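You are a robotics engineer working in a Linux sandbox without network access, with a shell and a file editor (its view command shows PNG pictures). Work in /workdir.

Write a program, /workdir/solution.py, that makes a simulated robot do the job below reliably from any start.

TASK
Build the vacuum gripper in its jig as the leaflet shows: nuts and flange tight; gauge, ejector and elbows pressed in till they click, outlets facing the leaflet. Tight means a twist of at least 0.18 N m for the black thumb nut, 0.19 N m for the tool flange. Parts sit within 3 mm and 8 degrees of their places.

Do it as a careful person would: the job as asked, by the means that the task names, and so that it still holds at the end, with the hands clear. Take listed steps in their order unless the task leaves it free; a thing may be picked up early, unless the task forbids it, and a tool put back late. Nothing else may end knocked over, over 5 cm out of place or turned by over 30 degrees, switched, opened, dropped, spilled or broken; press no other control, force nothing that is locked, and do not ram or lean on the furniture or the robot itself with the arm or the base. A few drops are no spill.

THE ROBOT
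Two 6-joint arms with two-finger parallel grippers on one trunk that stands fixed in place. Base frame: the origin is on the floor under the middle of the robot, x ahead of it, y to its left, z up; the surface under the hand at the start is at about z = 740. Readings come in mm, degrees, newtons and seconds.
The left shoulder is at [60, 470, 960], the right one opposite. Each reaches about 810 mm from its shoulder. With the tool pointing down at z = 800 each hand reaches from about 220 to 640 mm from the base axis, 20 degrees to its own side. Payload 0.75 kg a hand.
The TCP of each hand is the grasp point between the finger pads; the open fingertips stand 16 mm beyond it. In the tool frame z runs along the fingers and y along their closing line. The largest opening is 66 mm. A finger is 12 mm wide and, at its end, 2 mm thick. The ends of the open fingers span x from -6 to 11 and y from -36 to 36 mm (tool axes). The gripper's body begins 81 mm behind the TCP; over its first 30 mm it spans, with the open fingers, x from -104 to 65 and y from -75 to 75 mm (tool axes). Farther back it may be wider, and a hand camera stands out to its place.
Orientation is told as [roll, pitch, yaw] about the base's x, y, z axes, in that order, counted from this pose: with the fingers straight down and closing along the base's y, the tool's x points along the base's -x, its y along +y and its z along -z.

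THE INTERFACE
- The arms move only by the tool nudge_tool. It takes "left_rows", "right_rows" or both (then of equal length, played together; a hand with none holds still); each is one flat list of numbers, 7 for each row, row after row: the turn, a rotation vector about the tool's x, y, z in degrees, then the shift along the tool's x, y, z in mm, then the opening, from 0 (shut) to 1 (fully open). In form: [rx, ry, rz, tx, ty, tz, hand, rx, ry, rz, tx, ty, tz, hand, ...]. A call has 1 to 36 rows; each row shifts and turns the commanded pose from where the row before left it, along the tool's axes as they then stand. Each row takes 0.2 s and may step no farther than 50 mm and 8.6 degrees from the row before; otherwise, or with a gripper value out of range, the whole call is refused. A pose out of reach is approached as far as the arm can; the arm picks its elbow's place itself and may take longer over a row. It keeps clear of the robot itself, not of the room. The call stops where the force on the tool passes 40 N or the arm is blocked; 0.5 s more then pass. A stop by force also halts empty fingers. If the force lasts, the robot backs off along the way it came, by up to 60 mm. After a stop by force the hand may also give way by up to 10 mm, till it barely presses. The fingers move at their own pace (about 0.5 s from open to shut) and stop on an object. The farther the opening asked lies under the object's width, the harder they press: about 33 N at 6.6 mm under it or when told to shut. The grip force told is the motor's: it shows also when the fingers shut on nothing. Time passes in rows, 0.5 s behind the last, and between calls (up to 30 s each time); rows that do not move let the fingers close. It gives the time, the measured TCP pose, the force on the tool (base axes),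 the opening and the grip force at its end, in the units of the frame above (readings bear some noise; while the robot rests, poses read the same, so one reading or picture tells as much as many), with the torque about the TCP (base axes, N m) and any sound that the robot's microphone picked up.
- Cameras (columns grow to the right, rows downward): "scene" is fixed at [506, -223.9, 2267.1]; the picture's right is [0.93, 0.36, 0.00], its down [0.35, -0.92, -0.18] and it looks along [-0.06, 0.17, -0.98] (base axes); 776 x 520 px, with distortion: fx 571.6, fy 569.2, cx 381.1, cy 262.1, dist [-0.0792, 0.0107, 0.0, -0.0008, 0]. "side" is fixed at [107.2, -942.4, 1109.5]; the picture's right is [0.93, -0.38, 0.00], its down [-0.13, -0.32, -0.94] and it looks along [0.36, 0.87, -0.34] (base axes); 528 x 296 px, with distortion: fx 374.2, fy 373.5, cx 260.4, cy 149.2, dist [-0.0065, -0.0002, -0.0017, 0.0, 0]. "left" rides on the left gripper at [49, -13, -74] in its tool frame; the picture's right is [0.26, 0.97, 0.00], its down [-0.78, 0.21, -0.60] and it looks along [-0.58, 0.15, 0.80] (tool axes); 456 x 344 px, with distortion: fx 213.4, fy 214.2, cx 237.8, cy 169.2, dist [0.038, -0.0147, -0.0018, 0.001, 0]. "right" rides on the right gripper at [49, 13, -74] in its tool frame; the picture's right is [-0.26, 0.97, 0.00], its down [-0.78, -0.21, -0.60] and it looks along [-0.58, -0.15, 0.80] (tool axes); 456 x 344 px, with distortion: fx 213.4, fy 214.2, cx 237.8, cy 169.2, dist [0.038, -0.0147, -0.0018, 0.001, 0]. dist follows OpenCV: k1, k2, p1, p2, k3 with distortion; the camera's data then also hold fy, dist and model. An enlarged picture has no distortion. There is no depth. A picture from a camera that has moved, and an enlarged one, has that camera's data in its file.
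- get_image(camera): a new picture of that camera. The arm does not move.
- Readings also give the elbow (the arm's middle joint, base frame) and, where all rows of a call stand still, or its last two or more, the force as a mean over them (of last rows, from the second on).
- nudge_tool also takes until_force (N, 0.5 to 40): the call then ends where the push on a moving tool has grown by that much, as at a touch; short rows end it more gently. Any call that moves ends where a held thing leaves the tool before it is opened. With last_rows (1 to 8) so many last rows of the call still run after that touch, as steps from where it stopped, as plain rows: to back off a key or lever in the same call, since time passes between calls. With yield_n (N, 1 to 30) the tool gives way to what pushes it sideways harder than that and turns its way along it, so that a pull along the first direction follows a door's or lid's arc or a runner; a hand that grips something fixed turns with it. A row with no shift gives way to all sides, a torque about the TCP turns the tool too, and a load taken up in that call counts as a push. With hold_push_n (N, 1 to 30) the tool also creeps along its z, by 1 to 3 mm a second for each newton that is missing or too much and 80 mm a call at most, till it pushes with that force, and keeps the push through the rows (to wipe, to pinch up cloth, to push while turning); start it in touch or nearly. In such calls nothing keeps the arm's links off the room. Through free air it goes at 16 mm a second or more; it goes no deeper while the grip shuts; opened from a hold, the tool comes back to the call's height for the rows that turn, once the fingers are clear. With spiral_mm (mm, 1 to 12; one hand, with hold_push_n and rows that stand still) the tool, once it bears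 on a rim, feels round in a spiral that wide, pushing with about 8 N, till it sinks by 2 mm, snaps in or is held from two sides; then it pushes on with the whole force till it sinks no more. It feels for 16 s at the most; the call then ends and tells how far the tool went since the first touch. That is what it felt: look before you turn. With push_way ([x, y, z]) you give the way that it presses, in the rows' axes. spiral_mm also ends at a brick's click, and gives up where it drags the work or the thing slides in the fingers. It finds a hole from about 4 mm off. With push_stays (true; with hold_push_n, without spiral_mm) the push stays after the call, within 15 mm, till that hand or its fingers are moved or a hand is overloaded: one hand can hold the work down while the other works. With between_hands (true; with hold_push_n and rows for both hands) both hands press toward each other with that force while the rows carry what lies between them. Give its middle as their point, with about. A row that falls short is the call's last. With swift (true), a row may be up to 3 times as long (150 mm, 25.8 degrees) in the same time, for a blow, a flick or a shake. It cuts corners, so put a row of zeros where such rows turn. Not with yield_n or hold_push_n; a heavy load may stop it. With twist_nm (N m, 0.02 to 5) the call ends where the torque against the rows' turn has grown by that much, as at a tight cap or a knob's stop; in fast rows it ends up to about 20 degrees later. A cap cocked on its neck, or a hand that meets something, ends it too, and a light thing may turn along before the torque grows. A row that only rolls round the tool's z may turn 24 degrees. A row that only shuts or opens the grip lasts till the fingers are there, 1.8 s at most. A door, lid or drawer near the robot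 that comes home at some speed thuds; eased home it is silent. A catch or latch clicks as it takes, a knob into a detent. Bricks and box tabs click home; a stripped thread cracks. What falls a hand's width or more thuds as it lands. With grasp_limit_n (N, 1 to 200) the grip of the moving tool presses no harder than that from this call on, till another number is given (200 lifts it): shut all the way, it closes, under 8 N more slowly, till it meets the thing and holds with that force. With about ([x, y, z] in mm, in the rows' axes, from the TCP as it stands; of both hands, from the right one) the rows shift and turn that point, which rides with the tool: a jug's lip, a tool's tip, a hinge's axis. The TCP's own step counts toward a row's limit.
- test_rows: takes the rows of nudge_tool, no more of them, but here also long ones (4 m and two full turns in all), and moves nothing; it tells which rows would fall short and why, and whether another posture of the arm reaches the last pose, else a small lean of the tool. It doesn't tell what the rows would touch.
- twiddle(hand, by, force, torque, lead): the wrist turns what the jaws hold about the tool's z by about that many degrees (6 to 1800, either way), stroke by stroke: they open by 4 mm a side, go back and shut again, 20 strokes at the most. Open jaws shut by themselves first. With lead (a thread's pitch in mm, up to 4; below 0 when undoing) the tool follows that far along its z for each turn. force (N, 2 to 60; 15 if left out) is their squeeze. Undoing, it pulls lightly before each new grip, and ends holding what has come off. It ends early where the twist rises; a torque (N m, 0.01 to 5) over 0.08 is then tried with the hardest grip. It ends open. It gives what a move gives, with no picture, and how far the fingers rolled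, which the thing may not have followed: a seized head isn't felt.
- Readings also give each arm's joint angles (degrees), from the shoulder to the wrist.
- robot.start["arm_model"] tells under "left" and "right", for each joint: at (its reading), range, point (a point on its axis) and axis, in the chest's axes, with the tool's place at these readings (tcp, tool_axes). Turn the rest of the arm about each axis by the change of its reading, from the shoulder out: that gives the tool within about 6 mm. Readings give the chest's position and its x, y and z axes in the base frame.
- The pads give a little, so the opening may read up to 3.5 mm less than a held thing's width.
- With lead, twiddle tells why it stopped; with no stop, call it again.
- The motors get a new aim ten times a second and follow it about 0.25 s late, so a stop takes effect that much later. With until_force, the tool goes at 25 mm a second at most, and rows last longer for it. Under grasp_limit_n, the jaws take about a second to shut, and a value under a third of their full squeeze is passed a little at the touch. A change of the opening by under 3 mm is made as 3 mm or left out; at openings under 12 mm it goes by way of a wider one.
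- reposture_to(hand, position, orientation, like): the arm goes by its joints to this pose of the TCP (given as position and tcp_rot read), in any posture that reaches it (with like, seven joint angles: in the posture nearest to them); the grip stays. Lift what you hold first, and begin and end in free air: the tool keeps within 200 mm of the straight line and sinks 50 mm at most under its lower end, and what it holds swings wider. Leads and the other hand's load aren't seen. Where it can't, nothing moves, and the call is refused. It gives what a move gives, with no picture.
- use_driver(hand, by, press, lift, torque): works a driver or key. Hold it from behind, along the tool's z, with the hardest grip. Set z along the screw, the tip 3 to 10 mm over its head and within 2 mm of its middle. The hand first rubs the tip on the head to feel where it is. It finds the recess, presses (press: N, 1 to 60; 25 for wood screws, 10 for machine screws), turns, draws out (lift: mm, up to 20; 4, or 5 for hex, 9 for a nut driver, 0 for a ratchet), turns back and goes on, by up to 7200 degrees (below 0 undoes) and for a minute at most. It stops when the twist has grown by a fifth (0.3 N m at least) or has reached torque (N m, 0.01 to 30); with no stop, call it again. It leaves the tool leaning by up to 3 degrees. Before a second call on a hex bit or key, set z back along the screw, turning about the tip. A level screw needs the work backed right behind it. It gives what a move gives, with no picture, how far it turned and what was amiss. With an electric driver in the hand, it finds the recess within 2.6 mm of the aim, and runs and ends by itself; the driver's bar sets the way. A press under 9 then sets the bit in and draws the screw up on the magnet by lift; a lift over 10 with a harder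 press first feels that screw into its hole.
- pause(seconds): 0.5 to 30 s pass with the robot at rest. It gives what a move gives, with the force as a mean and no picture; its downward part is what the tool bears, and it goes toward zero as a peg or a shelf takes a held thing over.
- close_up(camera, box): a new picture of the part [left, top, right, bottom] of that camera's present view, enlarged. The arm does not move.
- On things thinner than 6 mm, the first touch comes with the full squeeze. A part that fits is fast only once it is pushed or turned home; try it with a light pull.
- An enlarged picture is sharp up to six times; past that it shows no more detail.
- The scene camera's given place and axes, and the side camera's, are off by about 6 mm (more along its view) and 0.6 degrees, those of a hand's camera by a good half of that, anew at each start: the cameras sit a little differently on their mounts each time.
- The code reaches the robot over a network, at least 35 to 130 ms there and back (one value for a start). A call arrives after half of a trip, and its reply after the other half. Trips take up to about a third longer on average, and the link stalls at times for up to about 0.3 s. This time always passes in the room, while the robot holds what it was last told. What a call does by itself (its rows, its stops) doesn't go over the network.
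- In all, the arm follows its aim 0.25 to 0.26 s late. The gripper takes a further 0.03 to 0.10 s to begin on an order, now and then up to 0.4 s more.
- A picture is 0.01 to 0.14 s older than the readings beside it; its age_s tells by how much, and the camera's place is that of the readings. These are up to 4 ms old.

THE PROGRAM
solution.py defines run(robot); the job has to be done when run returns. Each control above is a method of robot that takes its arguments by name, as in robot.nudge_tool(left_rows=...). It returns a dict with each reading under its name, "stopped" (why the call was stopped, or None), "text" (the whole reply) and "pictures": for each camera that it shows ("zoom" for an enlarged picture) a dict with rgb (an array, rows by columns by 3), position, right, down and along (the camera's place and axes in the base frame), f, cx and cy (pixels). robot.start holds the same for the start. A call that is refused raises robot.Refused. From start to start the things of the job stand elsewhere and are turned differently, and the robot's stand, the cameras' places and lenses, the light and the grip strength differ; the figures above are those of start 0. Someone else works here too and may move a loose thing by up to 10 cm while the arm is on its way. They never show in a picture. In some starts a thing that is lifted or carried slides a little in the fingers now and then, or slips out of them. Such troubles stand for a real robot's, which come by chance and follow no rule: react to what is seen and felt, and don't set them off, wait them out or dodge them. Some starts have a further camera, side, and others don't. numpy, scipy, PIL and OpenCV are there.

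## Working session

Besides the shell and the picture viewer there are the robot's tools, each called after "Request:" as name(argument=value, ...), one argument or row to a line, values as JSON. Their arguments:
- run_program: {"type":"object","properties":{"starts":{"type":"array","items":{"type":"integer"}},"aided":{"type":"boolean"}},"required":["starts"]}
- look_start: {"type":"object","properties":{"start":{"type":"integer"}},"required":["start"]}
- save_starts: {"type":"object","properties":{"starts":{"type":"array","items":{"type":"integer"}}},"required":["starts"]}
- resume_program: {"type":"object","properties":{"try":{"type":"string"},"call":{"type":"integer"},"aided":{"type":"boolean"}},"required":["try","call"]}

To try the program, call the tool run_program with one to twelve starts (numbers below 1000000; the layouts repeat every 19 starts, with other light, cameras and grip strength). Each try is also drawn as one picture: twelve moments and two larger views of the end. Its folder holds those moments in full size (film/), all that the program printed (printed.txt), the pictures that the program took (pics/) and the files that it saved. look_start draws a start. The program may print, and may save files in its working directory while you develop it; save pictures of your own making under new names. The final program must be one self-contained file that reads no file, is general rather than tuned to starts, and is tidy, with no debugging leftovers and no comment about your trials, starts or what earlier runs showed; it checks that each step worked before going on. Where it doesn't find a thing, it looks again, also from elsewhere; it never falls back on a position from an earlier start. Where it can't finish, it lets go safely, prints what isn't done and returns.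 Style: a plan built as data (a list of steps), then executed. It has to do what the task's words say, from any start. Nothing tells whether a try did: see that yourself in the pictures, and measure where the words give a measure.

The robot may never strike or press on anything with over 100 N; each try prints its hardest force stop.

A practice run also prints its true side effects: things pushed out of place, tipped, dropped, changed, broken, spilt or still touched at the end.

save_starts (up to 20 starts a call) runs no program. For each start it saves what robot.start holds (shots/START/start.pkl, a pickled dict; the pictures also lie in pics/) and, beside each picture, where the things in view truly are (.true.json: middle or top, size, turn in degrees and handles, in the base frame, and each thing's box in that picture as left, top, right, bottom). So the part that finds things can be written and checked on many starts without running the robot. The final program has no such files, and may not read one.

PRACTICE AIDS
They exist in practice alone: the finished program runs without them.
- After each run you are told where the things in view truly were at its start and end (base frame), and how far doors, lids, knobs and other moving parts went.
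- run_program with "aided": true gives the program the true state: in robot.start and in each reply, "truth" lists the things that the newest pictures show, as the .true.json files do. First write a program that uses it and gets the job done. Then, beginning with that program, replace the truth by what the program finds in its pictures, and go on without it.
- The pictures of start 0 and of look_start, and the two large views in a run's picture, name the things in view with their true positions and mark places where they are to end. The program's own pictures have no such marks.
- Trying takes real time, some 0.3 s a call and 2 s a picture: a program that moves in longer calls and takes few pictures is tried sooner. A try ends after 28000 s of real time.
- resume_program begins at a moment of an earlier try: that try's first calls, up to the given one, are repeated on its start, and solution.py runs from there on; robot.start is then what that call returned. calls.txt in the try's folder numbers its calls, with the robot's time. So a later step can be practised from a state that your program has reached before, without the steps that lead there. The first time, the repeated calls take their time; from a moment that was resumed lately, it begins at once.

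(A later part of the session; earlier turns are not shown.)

```bash
cd /workdir; cat src/e_arm.py
```

```text
# ---------------------------------------------------------------------------- the arms

UPPER_ARM, FOREARM, TOOL = 305.8, 300.0, 200.0
JOINT_RANGE = np.array([[-100, -60, 17, -115, 14, -165], [100, 80, 150, 115, 121, 165]])
PLAY = np.array([0.28, 0.8, 0.25, 0.08, 0.05, 0.2])
SAG = np.array([0.0, 0.5, 0.3, 0.0, 0.3, 0.0])
STIFFNESS = np.array([43.0, 265.0, 227.0, 10.4, 37.0, 10.4])  # N m for each radian
OPEN = 66.0


def forward(q):
    """The tool's pose from the shoulder; q may be a stack of joint angles."""
    q = np.moveaxis(q, -1, 0)
    return (turn('z', q[0]) @ turn('y', q[1]) @ shift(z=UPPER_ARM) @ turn('y', q[2]) @ shift(z=FOREARM)
            @ turn('z', q[3]) @ turn('y', q[4]) @ turn('z', q[5]) @ shift(z=TOOL))


def backward(T):
    """The joint angles for a pose from the shoulder. Out of reach, the elbow angle is negative."""
    x, y, z = np.moveaxis(T[..., :3, 3] - TOOL * T[..., :3, 2], -1, 0)
    cosine = (x * x + y * y + z * z - UPPER_ARM ** 2 - FOREARM ** 2) / (2 * UPPER_ARM * FOREARM)
    elbow = np.arccos(np.clip(cosine, -1, 1))
    shoulder = np.arctan2(np.hypot(x, y), z) - np.arctan2(FOREARM * np.sin(elbow), UPPER_ARM + FOREARM * np.cos(elbow))
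    swing, shoulder, elbow = np.degrees([np.arctan2(y, x), shoulder, elbow])
    M = turn('y', -shoulder - elbow) @ turn('z', -swing) @ T
    wrist = np.degrees([np.arctan2(M[..., 1, 2], M[..., 0, 2]), np.arccos(np.clip(M[..., 2, 2], -1, 1)),
                        np.arctan2(M[..., 2, 1], -M[..., 2, 0])])
    return np.stack([swing, shoulder, np.where(cosine > 1, -90.0, elbow), *wrist], -1)


def strain(q):
    """Zero for an easy posture, growing toward the joints' limits and infinite beyond them."""
    room = np.minimum(q - JOINT_RANGE[0], JOINT_RANGE[1] - q)
    cost = (np.clip(1 - room / np.array([15, 5, 28, 40, 18, 30]), 0, 1) ** 2).sum(-1)
    return np.where(room.min(-1) < 0, np.inf, cost)


class Arm:
    """One arm. Its joints have offsets, found by calibration, and play, taken up by leading the command."""

    def __init__(self, robot, side):
        self.robot, self.side, self.sign = robot, side, 1 if side == 'left' else -1
        self.shoulder = np.add(robot.start['arm_model'][side]['point'][1], robot.start['chest position']) - BENCH
        self.read(robot.start)
        self.lens = View.of(robot.start['pictures'][side])
        self.errors, self.sightings = np.zeros(17), []
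        self.told_mount = inverse(self.hand) @ self.lens.T
        self.bench_colour = np.array(BEIGE)
        self.lead, self.excess, self.opening = np.zeros(6), np.zeros(6), OPEN
        self.load, self.mishaps = None, []

    def read(self, reply):
        self.reply = reply
        rotation = Rotation.from_euler('xyz', reply[f'{self.side}_tcp_rot'], degrees=True).as_matrix()
        self.q = backward(pose(rotation, reply[f'{self.side}_position'] - BENCH - self.shoulder) @ DOWN)
        self.width, self.force, self.moment = (reply[f'{self.side}_{name}'] for name in ('width', 'force', 'moment'))
        self.clicked = any('snap' in line or 'click' in line for line in reply['text'].splitlines() if 'heard' in line)

    def place_of(self, q, errors=None):
        """Where the hand truly is at these joint readings."""
        errors = self.errors if errors is None else errors
        return shift(*self.shoulder + errors[6:9]) @ forward(q + errors[:6] + self.droop(q, errors))

    def joints_for(self, T):
        q = backward(shift(*-self.shoulder - self.errors[6:9]) @ T) - self.errors[:6]
        return q - self.droop(q, self.errors)

    @staticmethod
    def droop(q, errors):
        """The bend of shoulder and elbow under the arm's own weight."""
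        upper, fore = np.sin(np.radians(q[..., 1])), np.sin(np.radians(q[..., 1] + q[..., 2]))
        return np.stack([0 * upper, errors[15] * (upper + 0.6 * fore), errors[16] * fore, *[0 * upper] * 3], -1)

    @property
    def hand(self):
        return self.place_of(self.q)

    @property
    def mount(self):
        return self.told_mount @ from_twist(self.errors[9:15])

    # ------------------------------------------------------------------------ moving

    @staticmethod
    def rows_for(commands, opening):
        """The rows between these commanded joint angles; a step that is too long for one row is split."""
        poses, rows = forward(np.array(commands) - SAG), []
        for step in inverse(poses[:-1]) @ poses[1:]:
            twist = to_twist(step)
            count = int(max(norm(twist[:3]) / 49.0, norm(twist[3:]) / 8.5)) + 1
            for k in range(count):
                part = to_twist(inverse(from_twist(twist * k / count)) @ from_twist(twist * (k + 1) / count))
                rows += [*part[3:], *part[:3], np.clip(opening / OPEN, 0, 1)]
        return [float(value) for value in rows]

    def send(self, commands, **options):
        self.read(self.robot.nudge_tool(**{f'{self.side}_rows': self.rows_for(commands, self.opening)}, **options))
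        self.lead = commands[-1] - self.q

    def follow(self, path, opening=None, **options):
        """Plays a list of joint readings, one to a row; tells whether it was stopped.

        What the joints fall short of, beyond their play, adds up in excess.
        """
        self.opening = self.opening if opening is None else opening
        for first in range(0, len(path), 32):
            before, at, lead, way = self.q, self.q, self.lead, np.zeros(6)
            commands = [at + lead]
            for q in path[first:first + 32]:
                moving = abs(q - at) > 0.03
                way = np.where(moving, np.sign(q - at), way)
                lead = np.where(moving, way * np.maximum(way * lead, 0.7 * PLAY), lead)
                at = np.where(moving, q, at)
                commands.append(q + lead)
            self.send(commands, **options)
            went = (way != 0) & (abs(self.q - before) > 0.15)
            lead = np.where(went, way * PLAY, np.clip(self.lead, -2 * PLAY, 2 * PLAY))
            self.lead, self.excess = lead, self.excess + self.lead - lead
            if self.reply['stopped']:
                self.excess = np.zeros(6)
                return True
        return False

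    def move(self, path, opening=None):
        """Follows a path through free air."""
        stopped = self.follow(path, opening)
        self.excess = np.zeros(6)
        if stopped:
            raise Trouble('the hand met something')

    def relax(self):
        """Takes back the push that has built up against something."""
        self.send(np.linspace(self.q + self.lead + self.excess, self.q, 4))
        self.lead, self.excess = np.zeros(6), np.zeros(6)

    def grip(self, opening):
        self.follow([self.q], opening)

    def spaced(self, start, goal, pace=32.0):
        """Rows for a move by the joints."""
        trail = forward(np.linspace(start, goal, 9))
        steps = np.array([to_twist(step) for step in inverse(trail[:-1]) @ trail[1:]])
        count = 8 * max(norm(steps[:, :3]).max() / pace, norm(steps[:, 3:]).max() / 5.5)
        return list(np.linspace(start, goal, int(count) + 2)[1:])

    def straight(self, goal, pace=12.0, start=None):
        """Rows for a straight move of the hand."""
        start = self.hand if start is None else start
        step = to_twist(inverse(start) @ goal)
        count = int(max(norm(step[:3]) / pace, norm(step[3:]) / 5.0)) + 1
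        path = self.joints_for(np.array([between(start, goal, (k + 1) / count) for k in range(count)]))
        if path[:, 2].min() < 4:
            raise Trouble('out of reach')
        return list(path)

    def miss(self, goal, point):
        hand = self.hand
        return np.r_[carry(goal, point) - carry(hand, point), to_twist(goal @ inverse(hand))[3:]]

    def slopes(self, point):
        """How a point of the hand shifts, and the hand turns, for each degree of each joint."""
        return np.array([self.miss(T, point) for T in self.place_of(self.q + 0.1 * np.eye(6))]).T / 0.1

    def correction(self, goal, point, weights):
        """Joint readings that bring a point of the hand to its goal, sparing joints that would have to reverse."""
        slopes, wanted = self.slopes(point) * weights[:, None], self.miss(goal, point) * weights
        damping = np.full(6, 0.02)
        for _ in range(3):
            change = np.linalg.solve(slopes.T @ slopes + np.diag(damping), slopes.T @ wanted)
            slack = np.maximum(0.7 * PLAY - np.sign(change) * self.lead, 0)
            damping = np.maximum(damping, 0.05 * slack / (abs(change) + 0.02) * (slopes ** 2).sum(0) * (slack > abs(change)))
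        return self.q + change

    def settle(self, goal, point=TIP, across=0.8, along=1.5, angle=1.2, tries=5):
        """Corrects until the point is within these bounds of its goal; tells whether it got there."""
        weights = 1 / np.array([across, across, along, angle, angle, angle])
        for attempt in range(tries + 1):
            miss = self.miss(goal, point) * weights
            if max(norm(miss[:2]), abs(miss[2]), norm(miss[3:])) < 1:
                return True
            if attempt < tries:
                self.follow(self.spaced(self.q, self.q + 0.8 * (self.correction(goal, point, weights) - self.q), 12.0))
        return False

    def lower(self, goal, point, pace=1.5, patience=6.0):
        """Lowers a point of the hand step by step, steering it over its goal, till it is there or sinks no more.

        Gives the height that is left.
        """
        weights, idle = 1 / np.array([0.5, 0.5, 1.0, 1.5, 1.5, 1.5]), 0.0
        height = lowest = -self.miss(goal, point)[2]
        while height > 0.4 and idle < (3 if self.force[2] > 9 else patience if self.force[2] > 5.5 else 3 * patience):
            step = min(pace, height + 0.5)
            aim = shift(z=height - step) @ between(shift(z=-height) @ self.hand, goal, 0.7)
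            if self.follow(self.spaced(self.q, self.correction(aim, point, weights), 12.0)):
                break
            height = -self.miss(goal, point)[2]
            lowest, idle = (height, 0.0) if height < lowest - 0.7 else (lowest, idle + step)
        return height

    def press(self, point, most=31.0, step=2.0):
        """Pushes a point of the hand straight down, harder and harder; tells whether something clicked."""
        start, weights = self.hand, 1 / np.array([0.5, 0.5, 1.0, 1.5, 1.5, 1.5])
        self.lead, self.excess = self.lead + self.excess, np.zeros(6)
        for _ in range(int(1.6 * most / step)):
            slopes, miss = self.slopes(point), self.miss(start, point) * [1, 1, 0, 1, 1, 1]
            harder = -np.degrees(np.degrees(slopes[2]) * step / 1000 / STIFFNESS)
            back = np.linalg.lstsq(slopes * weights[:, None], miss * weights, rcond=1e-3)[0]
            self.send([self.q + self.lead, self.q + self.lead + harder + back])
            if self.reply['stopped']:
                self.lead = np.zeros(6)
            if self.clicked or self.reply['stopped'] or self.force[2] > most or norm(miss[:2]) > 5:
                break
        clicked = self.clicked
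        self.relax()
        return clicked or self.clicked

    # ------------------------------------------------------------------------ keeping clear

    @staticmethod
    def balls(hands, width, load=None):
        balls = gripper_balls(round(width))
        if load is not None:
            points = carry(load.T, load.shape.skin)
            balls = np.vstack([balls, np.c_[points, np.ones(len(points))]])
        centres = np.concatenate([carry(T, balls[:, :3]) for T in hands])
        return centres, np.tile(balls[:, 3], len(hands))

    def room(self, hands, width, things, load=None, limit=60.0):
        centres, radii = self.balls(hands, width, load)
        return clearance(centres, radii, things, min(limit, (centres[:, 2] - radii).min()))

    def body_room(self, postures, width):
        """The gap to the robot's body: the true one or the one that its controller reckons with, whichever is less."""
        hands = np.concatenate([shift(*-self.errors[6:9]) @ self.place_of(postures), self.place_of(postures - SAG, np.zeros(17))])
        hands = hands[hands[:, 0, 3] < 400]
        return clearance(*self.balls(hands, width), [BODY], 30.0) if len(hands) else 30.0

    def raised(self, q, height, radius=590.0):
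        """The posture with hand and load that high at least and the wrist drawn in to that distance at most."""
        T = self.place_of(q)
        T[2, 3] += max(0.0, height - self.balls([T], OPEN, self.load)[0][:, 2].min())
        wrist = T[:3, 3] - TOOL * T[:3, 2] - self.shoulder
        span = np.sqrt(max(radius ** 2 - wrist[2] ** 2, 1e4))
        T[:2, 3] -= wrist[:2] * max(0.0, 1 - span / norm(wrist[:2]))
        return self.joints_for(T).clip(*JOINT_RANGE)

    def travel(self, goal, things, opening=None):
        """Goes to a posture through free air, by the lowest way that keeps well clear."""
        if strain(goal) == np.inf:
            raise Trouble('out of reach')
        width, ends = max(self.width, opening or 0), np.array([self.q, goal])
        ends_room, ends_body = self.room(self.place_of(ends), width, things, self.load, 25.0), self.body_room(ends, width)
        routes = [[self.raised(self.q, *way), self.raised(goal, *way), goal]
                  for way in ((110, 590), (160, 590), (210, 580), (160, 480), (240, 480), (280, 420))]
        if norm(self.place_of(goal)[:3, 3] - self.hand[:3, 3]) < 90:
            routes.insert(0, [goal])
        best = -np.inf, None
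        for route in routes:
            legs = [(a, b) for a, b in zip([self.q] + route, route) if abs(a - b).max() > 0.05] or [(goal, goal)]
            trail = np.array([q for a, b in legs for q in self.spaced(a, b, 14.0)])
            hands = self.place_of(trail)
            apart = np.minimum(norm(hands[:, :3, 3] - self.hand[:3, 3]), norm(hands[:, :3, 3] - hands[-1, :3, 3]))
            needs = np.minimum(ends_room - 4 + 0.25 * apart, 30.0).round(-1).clip(ends_room - 4)
            spare = min(self.room(hands[needs == need], width, things, self.load) - need for need in set(needs))
            spare = min(spare, self.body_room(trail, width) - min(ends_body, 20.0) + 2)
            best = max(best, (spare, legs), key=lambda item: item[0])
            if spare >= 0:
                break
        if best[0] < -8:
            raise Trouble('no clear way')
        self.move([q for a, b in best[1] for q in self.spaced(a, b)], opening)

    def tucked(self, swing):
        return self.joints_for(shift(*self.shoulder[:2]) @ turn('z', swing) @ shift(360, 0, 280) @ DOWN)

    def park(self):
        """Swings the arm out to its side, clear of the other arm and of the scene camera's view."""
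        if self.sign * self.q[0] < 80:
            way = [self.q, self.raised(self.q, 170), self.tucked(self.q[0]), self.tucked(88 * self.sign)]
            self.move([q for a, b in zip(way, way[1:]) for q in self.spaced(a, b, 38.0)])

    def wake(self):
        if self.sign * self.q[0] > 40:
            self.move(self.spaced(self.q, self.tucked(10 * self.sign), 42.0))

    # ------------------------------------------------------------------------ seeing

    def look(self, things, points=None):
        """A picture of the hand camera, enlarged round the points if any, placed by the calibration."""
        if points is None:
            picture = self.robot.get_image(camera=self.side)['pictures'][self.side]
        else:
            self.lens.T = self.hand @ self.mount
            pixels, size = self.lens.project(points).reshape(-1, 2), self.lens.size
            half = np.clip((np.ptp(pixels, axis=0) / size).max() * 0.55 + 0.03, 0.17, 0.5) * size
            middle = np.clip((pixels.min(0) + pixels.max(0)) / 2, half, size - half)
            window = [float(value) for value in (*(middle - half), *(middle + half))]
            picture = self.robot.close_up(camera=self.side, box=window)['pictures']['zoom']
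        view = View.of(picture)
        view.T, view.q, view.width = self.hand @ self.mount, self.q, self.width
        pixels = np.stack(np.meshgrid(*(np.linspace(5, n - 5, 30) for n in view.size)), -1).reshape(-1, 2)
        spots = view.on_plane(pixels)
        bare = cast(view.eye, view.rays(pixels), things)[2] < 0
        bare &= (abs(spots[:, 0] - 520) < 270) & (abs(spots[:, 1]) < 620)
        if bare.sum() > 25:
            colours = view.sample(pixels[bare], view.rgb)
            self.bench_colour = np.median(colours[colours.sum(1) >= np.percentile(colours.sum(1), 35)], 0)
        view.balance(self.bench_colour)
        return view

    # ------------------------------------------------------------------------ calibrating

    def viewpoints(self, jig, things, count):
        """Postures, as different as can be, from which the hand camera sees much of the jig."""
        random = np.random.default_rng(0).uniform(-1, 1, (6, 1500))
        aims = jig.T[:3, 3] + [-70, 110 * self.sign, 200] + random[:3].T * [130, 230, 45]
        hands = turn('z', 95 * random[3] - 40 * self.sign) @ turn('y', 28 * random[4]) @ turn('x', 25 * random[5]) @ DOWN
        hands[:, :3, 3] = aims
        marks = carry(jig.T, [(0, y, 20) for y in range(-180, 181, 30)])
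        choices = []
        for hand, q in zip(hands, self.joints_for(hands)):
            self.lens.T = hand @ self.mount
            pixels = self.lens.project(marks)
            seen = self.lens.holds(pixels, 25) & (pixels[:, 1] < 110 + 1.4 * np.maximum(70 - abs(pixels[:, 0] - 240), 0))
            if seen.sum() >= 6 and strain(q) < 0.7 and hand[0, 3] > 270 and self.room([hand], OPEN, things, limit=70) >= 60:
                choices.append((seen.sum() * self.lens.scale(marks[seen].mean(0)), q))
        if len(choices) < count:
            raise Trouble('no view of the jig')
        pool = np.array([q for _, q in sorted(choices, key=lambda item: -item[0])])
        chosen = [pool[0]]
        while len(chosen) < count:
            apart = norm((pool[:, None] - chosen) / [12, 20, 25, 25, 25, 60]).min(1)
            chosen.append(pool[apart.argmax()])
        ordered = [chosen.pop(0)]
        while chosen:
            ordered.append(chosen.pop(int(norm(np.array(chosen) - ordered[-1]).argmin())))
        return ordered

    def sight(self, view, jig, things):
        """Adds the camera's pose as the jig shows it, and fits the arm's errors to all such sightings."""
        unsure = len(self.sightings) < 3
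        view.T = self.place_of(view.q) @ self.mount
        others = things + [fingers(self.place_of(view.q), view.width)]
        fits = []
        for roll in (0, -3, 3, -6, 6) if unsure else (0,):
            guess = jig.at(view.T @ turn('z', roll) @ inverse(view.T) @ jig.T)
            fit = track([view], guess, others, (15, 15, 15, 5, 5, 3), view.T, search=60 if unsure else 25, reach=7)
            fits.append(track([view], jig.at(fit.T), others, (9, 9, 9, 3, 3, 3), view.T, reach=3))
        fit = max(fits, key=lambda fit: fit.share * fit.count)
        if fit.share > 0.55 and fit.count > 60:
            self.learn(view.q, jig.T @ inverse(fit.T) @ view.T, fit, 0.3, 0.05)
        return fit

    def sight_fingers(self, views):
        """Adds the camera's place on the hand as the fingertips show it."""
        hand, width = self.hand, views[0].width
        for view in views:
            view.T = hand @ self.mount
        fit = track(views, fingers(hand, width, 0, 1), [fingers(hand, width, 1)], (3, 3, 3, 0.4, 0.4, 0.4), views[0].T, reach=4)
        if fit.share > 0.5:
            self.learn(None, inverse(fit.T) @ views[0].T, fit, 0.15, 0.1)
        return fit

    def learn(self, q, seen, fit, blur, turn_blur):
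        """Fits the arm's errors to all sightings: joint offsets, shoulder place, camera mount and droop."""
        covariance = inverse(fit.information + 1e-4 * np.eye(6)) + np.diag([blur] * 3 + [turn_blur] * 3) ** 2
        self.sightings.append((q, seen, np.linalg.cholesky(inverse(covariance)).T))
        usual = np.array([2.5] * 6 + [12, 12, 6] + [4, 4, 6, 0.45, 0.45, 0.45] + [0.4, 0.4])

        def misfit(errors):
            mount = self.told_mount @ from_twist(errors[9:15])
            return np.concatenate([root @ to_twist(inverse(mount if q is None else self.place_of(q, errors) @ mount) @ seen)
                                   for q, seen, root in self.sightings] + [errors / usual])

        result = least_squares(misfit, self.errors, loss='soft_l1', f_scale=2.0, x_scale=usual)
        self.errors, self.residuals = result.x, result.fun[:-len(usual)].reshape(-1, 6)
```

```bash
cd /workdir; cat src/f_planner.py src/g_cell.py
```

```text
# ---------------------------------------------------------------------------- grasps and regrasps

@dataclass(eq=False)
class Grasp:
    """The hand's pose in a part's frame, the part's width between the fingers and a cost for a poor hold."""
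    hand: np.ndarray
    width: float
    cost: float = 0.0

    def opening(self, spare):
        return min(self.width + spare, OPEN)


def fan(centre, way, width, depth, leans, cost=0.0, frame=np.eye(4)):
    """Grasps from above, leaning about one closing line, whose fingertips pass the centre by depth."""
    line = frame @ shift(*centre) @ turn('z', way)
    return [Grasp(line @ turn('y', lean) @ DOWN @ shift(*[0, 0, depth] - TIP), width, cost) for lean in leans]


def both_ways(centre, way, *rest):
    return fan(centre, way, *rest) + fan(centre, way + 180, *rest)


def from_the_sides(x, z, way, width, depth, cost, rolls=(0,)):
    """Grasps of a fitting that lies on either side, maybe rolled about its stem."""
    return [grasp for side in (-1, 1) for roll in rolls
            for grasp in both_ways((x, side * z, 0), way, width, depth, LEANS[:9], cost, turn('z', roll) @ turn('x', side * 90))]


LEANS = (0, -12, 12, -22, 22, -33, 33, -45, 45, -56, 56)
SIDEWAYS = (-90, -70, -56, -48, -40, -32, 32, 40, 48, 56, 70, 90)
UPENDING = (-135, -124, -90, -70, 70, 90, 124, 135)
GRASPS = {
    'plunger': [grasp for way in range(0, 90, 15) for grasp in fan((0, 0, 72), way, 10, 3, LEANS)],
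    'spring': fan((0, 0, 18), 0, 20.6, 3, LEANS + UPENDING[2:6]),
    'nut': fan((-2, 0, 8.5), 0, 27.5, 2, LEANS[:1]) + fan((0, 0, 9), 0, 27.5, 2, LEANS[1:]) + fan((0, 0, 7), 0, 27.5, 1, UPENDING),
    'flange': fan((-2, 0, 45), 0, 50, 3, LEANS[:1]) + fan((0, 0, 46), 0, 50, 3, LEANS[1:]) + fan((0, 0, 26), 0, 26, 3, UPENDING),
    'gauge': fan((0, 0, 36), 0, 40, 3, LEANS + UPENDING),
    'ejector': (both_ways((0, 0, 28), 0, 20, 4, LEANS + UPENDING) + both_ways((11, 0, 28), 90, 58, 3, SIDEWAYS + UPENDING[::7], 0.3)
                + from_the_sides(-11.5, 26, 0, 28, 3, 0.3) + from_the_sides(11.5, 26, 0, 28, 3, 0.3)
                + from_the_sides(28, 28, 0, 14, 2, 0.8)),
    'elbow': (both_ways((0, 0, 27), 0, 18, 3, LEANS) + both_ways((8.5, 0, 29), 90, 35, 2, SIDEWAYS, 0.3)
              + from_the_sides(17, 29, 0, 15, 2, 0.6) + from_the_sides(0, 15, 90, 18, 2, 0.5, (0, -20, 20))
              + from_the_sides(0, 19, 0, 38, 2, 1.0)),
    'bar': both_ways((0, 0, 10), 90, 40, 3, LEANS),
}


def feasible(kind, grasps):
    """The grasps in which the open gripper is clear of the part itself."""
    part = Thing(kind, SHAPES[kind], np.eye(4))
    return [grasp for grasp in grasps if clearance(*Arm.balls([grasp.hand], grasp.opening(7)), [part]) > 1]


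GRASPS = {kind: feasible(kind, grasps) for kind, grasps in GRASPS.items()}
END_GRASPS = feasible('bar', [grasp for y in (-160, -112, -67, 67, 112, 160) for grasp in both_ways((0, y, 11), 90, 40, 3, LEANS)])
HOVER, HOP_COST = 55.0, 2.5


@dataclass
class Hop:
    """One carry: an arm takes the part, as it is at start, by a grasp and sets it down at end."""
    arm: Arm
    grasp: Grasp
    start: np.ndarray
    end: np.ndarray
    last: bool


def on_the_bar(T):
    return T[..., 2, 3] > 60


def approach(hand, rise):
    """Poses of the hand on its way down, in along its fingers and up."""
    ways = (0, 0), (0, 12), (0, 30), (0, HOVER), (30, HOVER), (65, HOVER), (15, 0), (45, 0), (rise, 0)
    return np.array([shift(z=up) @ hand @ shift(z=-back) for up, back in ways])


class Stations:
    """The cost of holding a part at each of some places, for each of its like turns, each grasp and each arm.

    Collisions are only looked for where a route would use a hold.
    """

    def __init__(self, kind, places, arms, things, rise=45.0, costs=0.0, grasps=None):
        self.grasps, self.things, self.rise, self.arms = grasps or GRASPS[kind], things, rise, arms
        self.poses = np.array(places)[:, None] @ turn('z', np.arange(FOLDS[kind]) * 360 / FOLDS[kind])
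        hands = self.poses[:, :, None] @ np.array([grasp.hand for grasp in self.grasps])
        self.costs = np.full(hands.shape[:3] + (len(arms),), np.inf)
        self.checked = np.zeros(hands.shape[:3], bool)
        slopes = hands[..., 2, :3]
        usable = (slopes[..., 2] < -0.54) & (abs(slopes[..., 1]) < 0.45) & (slopes @ TIP + hands[..., 2, 3] > 3)
        lean = np.degrees(np.arccos(np.clip(-slopes[..., 2], -1, 1)))
        gaze = np.degrees(np.arccos(np.clip(slopes @ [0.5, 0.0, -0.86], -1, 1)))
        basic = 0.5 * (lean / 45) ** 2 + 6 * slopes[..., 1] ** 2 + (np.maximum(gaze - 55, 0) / 25) ** 2
        basic += np.reshape(costs, (-1, 1, 1)) + [grasp.cost for grasp in self.grasps]
        hands = hands[usable]
        for index, arm in enumerate(arms):
            strains = [strain(arm.joints_for(T)) for T in (hands, hands @ shift(z=-HOVER), shift(z=rise) @ hands)]
            tried = sum((norm(hands[:, :3, 3] - T[:3, 3]) < 40) & ((hands * T)[:, :3, :3].sum((1, 2)) > 2.85) for T in arm.mishaps)
            self.costs[..., index][usable] = basic[usable] + np.max(strains, 0) + tried
        self.least = self.costs.min(1)

    def confirm(self, place, grasp, side):
        """Tells whether the cheapest hold of this sort keeps its cost; gives the part's pose for it as well."""
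        like = self.costs[place, :, grasp, side].argmin()
        entry, T = (place, like, grasp), self.poses[place, like]
        if self.checked[entry]:
            return True, T
        hands, opening = approach(T @ self.grasps[grasp].hand, self.rise), self.grasps[grasp].opening(7)
        centres, radii = Arm.balls(hands, opening)
        gap = min(clearance(centres, radii, self.things, 14.0), 3 * (centres[:, 2] - radii).min())
        gaps = np.array([min(gap, 4 + arm.body_room(arm.joints_for(hands), opening)) for arm in self.arms])
        extra = np.where(gaps < 1.5, np.inf, 3 * (1 - gaps / 14) ** 3)
        self.checked[entry], self.costs[entry] = True, self.costs[entry] + extra
        self.least[place] = self.costs[place].min(0)
        return extra[side] == 0, T


def cheapest_route(start, goal, relays, aside):
    """The cheapest list of (stations, place, grasp, arm), two for each carry, with its cost."""
    holding = start.least[0]
    trail = [(holding, None)]
    for hop in range(5 if relays else 0):
        arriving = (relays.least + holding).reshape(len(relays.least), -1)
        arriving[on_the_bar(relays.poses[:, 0]) & aside & (hop == 0)] = np.inf
        leaving = relays.least + arriving.min(1)[:, None, None] + HOP_COST
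        holding = leaving.min(0)
        trail.append((holding, (leaving.argmin(0), arriving.argmin(1))))
    totals = np.array([goal.least + holding for holding, _ in trail])
    totals[:int(aside)] = np.inf
    hops, place, *hold = np.unravel_index(totals.argmin(), totals.shape)
    route = [(goal, place, *hold)]
    for _, (places, holds) in trail[hops:0:-1]:
        place = places[tuple(hold)]
        route.append((relays, place, *hold))
        hold = np.unravel_index(holds[place], holding.shape)
        route.append((relays, place, *hold))
    return [(start, 0, *hold)] + route[::-1], totals.min()


def find_route(start, goal, relays=None, aside=False):
    """The cheapest route that is free of collisions, as a list of hops, with its cost. If aside, it first goes to the bench."""
    while True:
        route, cost = cheapest_route(start, goal, relays, aside)
        if cost == np.inf:
            return [], cost
        results = [stations.confirm(*hold) for stations, *hold in route]
        if all(kept for kept, _ in results):
            return [Hop(start.arms[route[k][3]], start.grasps[route[k][2]], results[k][1], results[k + 1][1], k + 2 == len(route))
                    for k in range(0, len(route), 2)], cost


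def cheapest_place(stations, side):
    """The best pose on the bench, if any, for a part that an arm holds in the stations' only grasp."""
    while stations:
        costs = np.where(on_the_bar(stations.poses[:, 0]), np.inf, stations.least[:, 0, side])
        if costs.min() == np.inf:
            break
        kept, T = stations.confirm(costs.argmin(), 0, side)
        if kept:
            return T
    return None

# ---------------------------------------------------------------------------- the plan

@dataclass(frozen=True)
class Step:
    """What to do with which kind of part, and where along the jig."""
    action: str
    kind: str = ''
    y: float = 0.0

    def __str__(self):
        return f'{self.action} the {self.kind} at {self.y:+.0f} mm' if self.kind else self.action.replace('_', ' ')


@dataclass(frozen=True)
class Seat:
    """The height of a part's place, how far over that the part enters it and sits loosely, and how far it is let fall."""
    height: float
    entry: float
    loose: float = 0.0
    fall: float = 0.0


SEATS = {'plunger': Seat(8, 27), 'spring': Seat(36, 69, 0, 15), 'bar': Seat(68, 37), 'nut': Seat(88, 17, 9),
         'flange': Seat(76, 12, 5), 'gauge': Seat(76, 12, 1), 'ejector': Seat(76, 12, 1), 'elbow': Seat(76, 12, 1)}
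PITCH = {'nut': 1.5, 'flange': 1.25}
INNER_FIRST = (-45, 45, -135, 135)
PLAN = [
    Step('look_round'), Step('make_room'),
    *(Step('place', 'plunger', y) for y in INNER_FIRST),
    *(Step('place', 'spring', y) for y in INNER_FIRST),
    Step('place', 'bar'),
    *(Step(action, 'nut', y) for y in INNER_FIRST for action in ('place', 'tighten')),
    Step('place', 'flange'), Step('tighten', 'flange'),
    *(Step(action, kind, y) for kind, y in (('gauge', 90), ('ejector', -90), ('elbow', 177), ('elbow', -177))
      for action in ('place', 'press')),
    Step('stand_back'),
]
PLACINGS = [step for step in PLAN if step.action == 'place']


# ---------------------------------------------------------------------------- knowing the bench

def coincide(kind, A, B, height=4.5):
    """Whether two poses of a part are the same, as far as the cameras can tell."""
    off = to_twist(inverse(A) @ B)
    return norm(off[:2]) < 4 and abs(off[2]) < height and norm(np.r_[off[3:5], wrap(off[5], 360 / FOLDS[kind])]) < 9


class Cell:
    """The two arms and what is known about the things on the bench."""

    def __init__(self, robot):
        self.robot = robot
        self.arms = [Arm(robot, 'left'), Arm(robot, 'right')]
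        self.jig, self.bench, self.near_edge = None, None, AREA[0][0]
        self.things, self.placed = [], {}

    def besides(self, *things):
        return [thing for thing in self.things if thing not in things]

    def loose(self, *kinds):
        return [thing for thing in self.besides(*self.placed.values()) if thing.kind in (kinds or COUNTS)]

    def goal(self, step):
        return self.jig.T @ shift(0, step.y, SEATS[step.kind].height)

    def foreseen(self, steps):
        """The parts of these steps, in their places."""
        return [self.placed.get(step) or Thing(step.kind, SHAPES[step.kind], self.goal(step)) for step in steps]

    def use(self, arm):
        """Gets this arm ready and the others out of the way."""
        for other in self.arms:
            if other is not arm:
                other.park()
        if arm:
            arm.wake()

    def in_the_work(self, part):
        """Whether a part stands in a nest, on a rod or in a port."""
        x, y, z = carry(inverse(self.jig.T), part.T[:3, 3])
        over_place = any(step.kind == part.kind and np.hypot(x, y - step.y) < 8 for step in PLACINGS)
        return on_the_bar(part.T) or (over_place and z > 6 and tilt(part.T) < 15)

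    def survey(self):
        """Maps the bench with the scene camera."""
        self.use(None)
        view = scan(self.robot)
        survey = Survey(view)
        self.jig = self.jig or find_large(view, 'jig', (-3, 0, 3), [])[0]
        kept = [*self.placed.values(), *filter(self.in_the_work, self.loose())]
        for thing in (self.jig, *kept):
            survey.accept(thing, 7)
        holder = find_large(view, 'holder', range(-12, 13, 4), survey.things)[0]
        survey.accept(holder, 7)
        wanted = {kind: count - sum(part.kind == kind for part in kept) for kind, count in COUNTS.items()}
        if wanted.pop('bar'):
            survey.accept(find_bar(view, survey.things)[0], 7)
        survey.accept(survey.find_leaflet(), 15)
        self.things, self.bench = survey.things, survey.bench
        self.near_edge = AREA[0][1] - 2 * GRAIN * (np.flatnonzero(self.bench.any(1))[-1] + 3)
        for part in survey.find_parts(wanted):
            self.bed(part, view)

    def bed(self, part, view):
        """Corrects the pose of a part that lies on the jig or the holder, wholly or in part."""
        plates = [thing for thing in self.things if thing.kind in ('jig', 'holder')]
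        for _ in range(2 if gap_between(part, plates, 1.0) < -0.5 else 0):
            part.T = bedded(part, plates)
            part.T = track([view], part, self.besides(part), (2, 2, 0.01, 2, 2, 5)).T

    def search(self, kind):
        """Looks for a part that the scene camera misses with the hand cameras, from several places."""
        for arm, swing in itertools.product(self.arms, (-60, -35, -10, 20)):
            self.use(arm)
            arm.travel(arm.tucked(swing * arm.sign), self.things, OPEN)
            whole = arm.look(self.scenery(arm), [(x, y, 0) for x in AREA[0] for y in AREA[1]])
            view = stitch([blanked(whole, [fingers(arm.hand, arm.width)])])
            survey = Survey(view, self.bench)
            for thing in self.things:
                survey.accept(thing, 9)
            for part in survey.find_parts({kind: 1}):
                self.things.append(part)
                self.bed(part, view)
                return [part]
        raise Trouble(f'no {kind} was found')

    def calibrate(self, arm):
        self.use(arm)
        views = []
        for q in arm.viewpoints(self.jig, self.things, 10):
            arm.travel(q, self.things, OPEN)
            views.append(arm.look(self.scenery(arm)))
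            arm.sight(views[-1], self.jig, self.besides(self.jig))
        arm.sight_fingers(views)

    def scenery(self, arm, *without):
        held = [arm.load.at(arm.hand @ arm.load.T)] if arm.load else []
        return [*self.besides(*without), *held, fingers(arm.hand, arm.width)]

    def measure(self, arm, part, search):
        """Measures a part at rest with the hand camera. It may be propped up on something."""
        margins = np.array([-search, search])[:, None, None] * [1, 1, 0]
        view, others = arm.look(self.scenery(arm), carry(part.T, part.shape.corners) + margins), self.scenery(arm, part)
        yaw, tip = 0.01 if is_round(part) else 8, 0.4 if tilt(part.T) < 3 else 3
        fit = track([view], part, others, (search / 2, search / 2, 0.7, tip, tip, yaw), search=search)
        if fit.share < 0.75:
            propped = track([view], part.at(fit.T), others, (5, 5, 4, 10, 10, yaw), reach=4)
            fit = propped if propped.share > fit.share + 0.12 else fit
        if fit.share < 0.45:
            self.things.remove(part)
            raise Trouble(f'the {part.kind} is not where it was')
        part.T = fit.T

    def inspect(self, arm, grasp):
        """Measures the part in the fingers."""
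        if abs(arm.width + 1.4 - grasp.width) > 4.5:
            raise Trouble(f'the {arm.load.kind} is not held as planned')
        part = arm.load.at(arm.hand @ arm.load.T)
        view = arm.look(self.scenery(arm), carry(part.T, part.shape.corners))
        others, frame = [*self.things, fingers(arm.hand, arm.width)], arm.hand @ shift(*TIP)
        fit = track([view], part, others, (1.2, 0.5, 1.0, 1.0, 1.5, 1.0), frame)
        if fit.share < 0.7:
            slid = track([view], part, others, (5, 0.7, 5, 3, 10, 3), frame, search=10, reach=4)
            fit = slid if slid.share > fit.share + 0.1 else fit
        if fit.share < 0.4:
            raise Trouble(f'the {part.kind} has moved in the fingers')
        arm.load.T = inverse(arm.hand) @ fit.T

    def locate(self, arm, goal):
        """A place in the jig or on the bar as this arm sees it from here, which takes out what its calibration left."""
        placed = list(self.placed.values())
        hosts = placed[8:] if len(placed) > 8 else [self.jig, *placed[:4]]
        work = Thing('work', Shape(*(solid.moved(thing.T) for thing in hosts for solid in thing.shape.solids)), np.eye(4))
        view = arm.look(self.scenery(arm))
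        fit = track([view], work, self.scenery(arm, *hosts), (2.5, 2.5, 1.5, 0.5, 0.5, 0.5), shift(*goal[:3, 3]), reach=4)
        return fit.T @ goal if fit.share > 0.45 else goal

    def examine(self, arm, part, heights=(0,)):
        """The pose of a part that is thought to be in the work, maybe by these heights higher; None if it is not there."""
        goal = self.locate(arm, part.T)
        guesses = [part.at(shift(z=height) @ goal) for height in heights]
        view = arm.look(self.scenery(arm), np.vstack([carry(guess.T, part.shape.corners) for guess in guesses]))
        others, spread = self.scenery(arm, part), (1, 1, 3, 1.5, 1.5, 0.01 if is_round(part) else 5)
        fits = [track([view], guess, others, spread, guess.T, reach=3) for guess in guesses]
        fit = max(fits, key=lambda fit: fit.share * (1.15 if fit is fits[0] else 1))
        return part.T @ inverse(goal) @ fit.T if fit.share > 0.45 else None

    def confirm(self, arm, part):
        """Looks whether a part sits where it is thought to; gives how far it is over that."""
        seen = self.examine(arm, part)
        if seen is None or not coincide(part.kind, part.T, seen):
            raise Trouble(f'the {part.kind} does not sit in its place')
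        return seen[2, 3] - part.T[2, 3]
```

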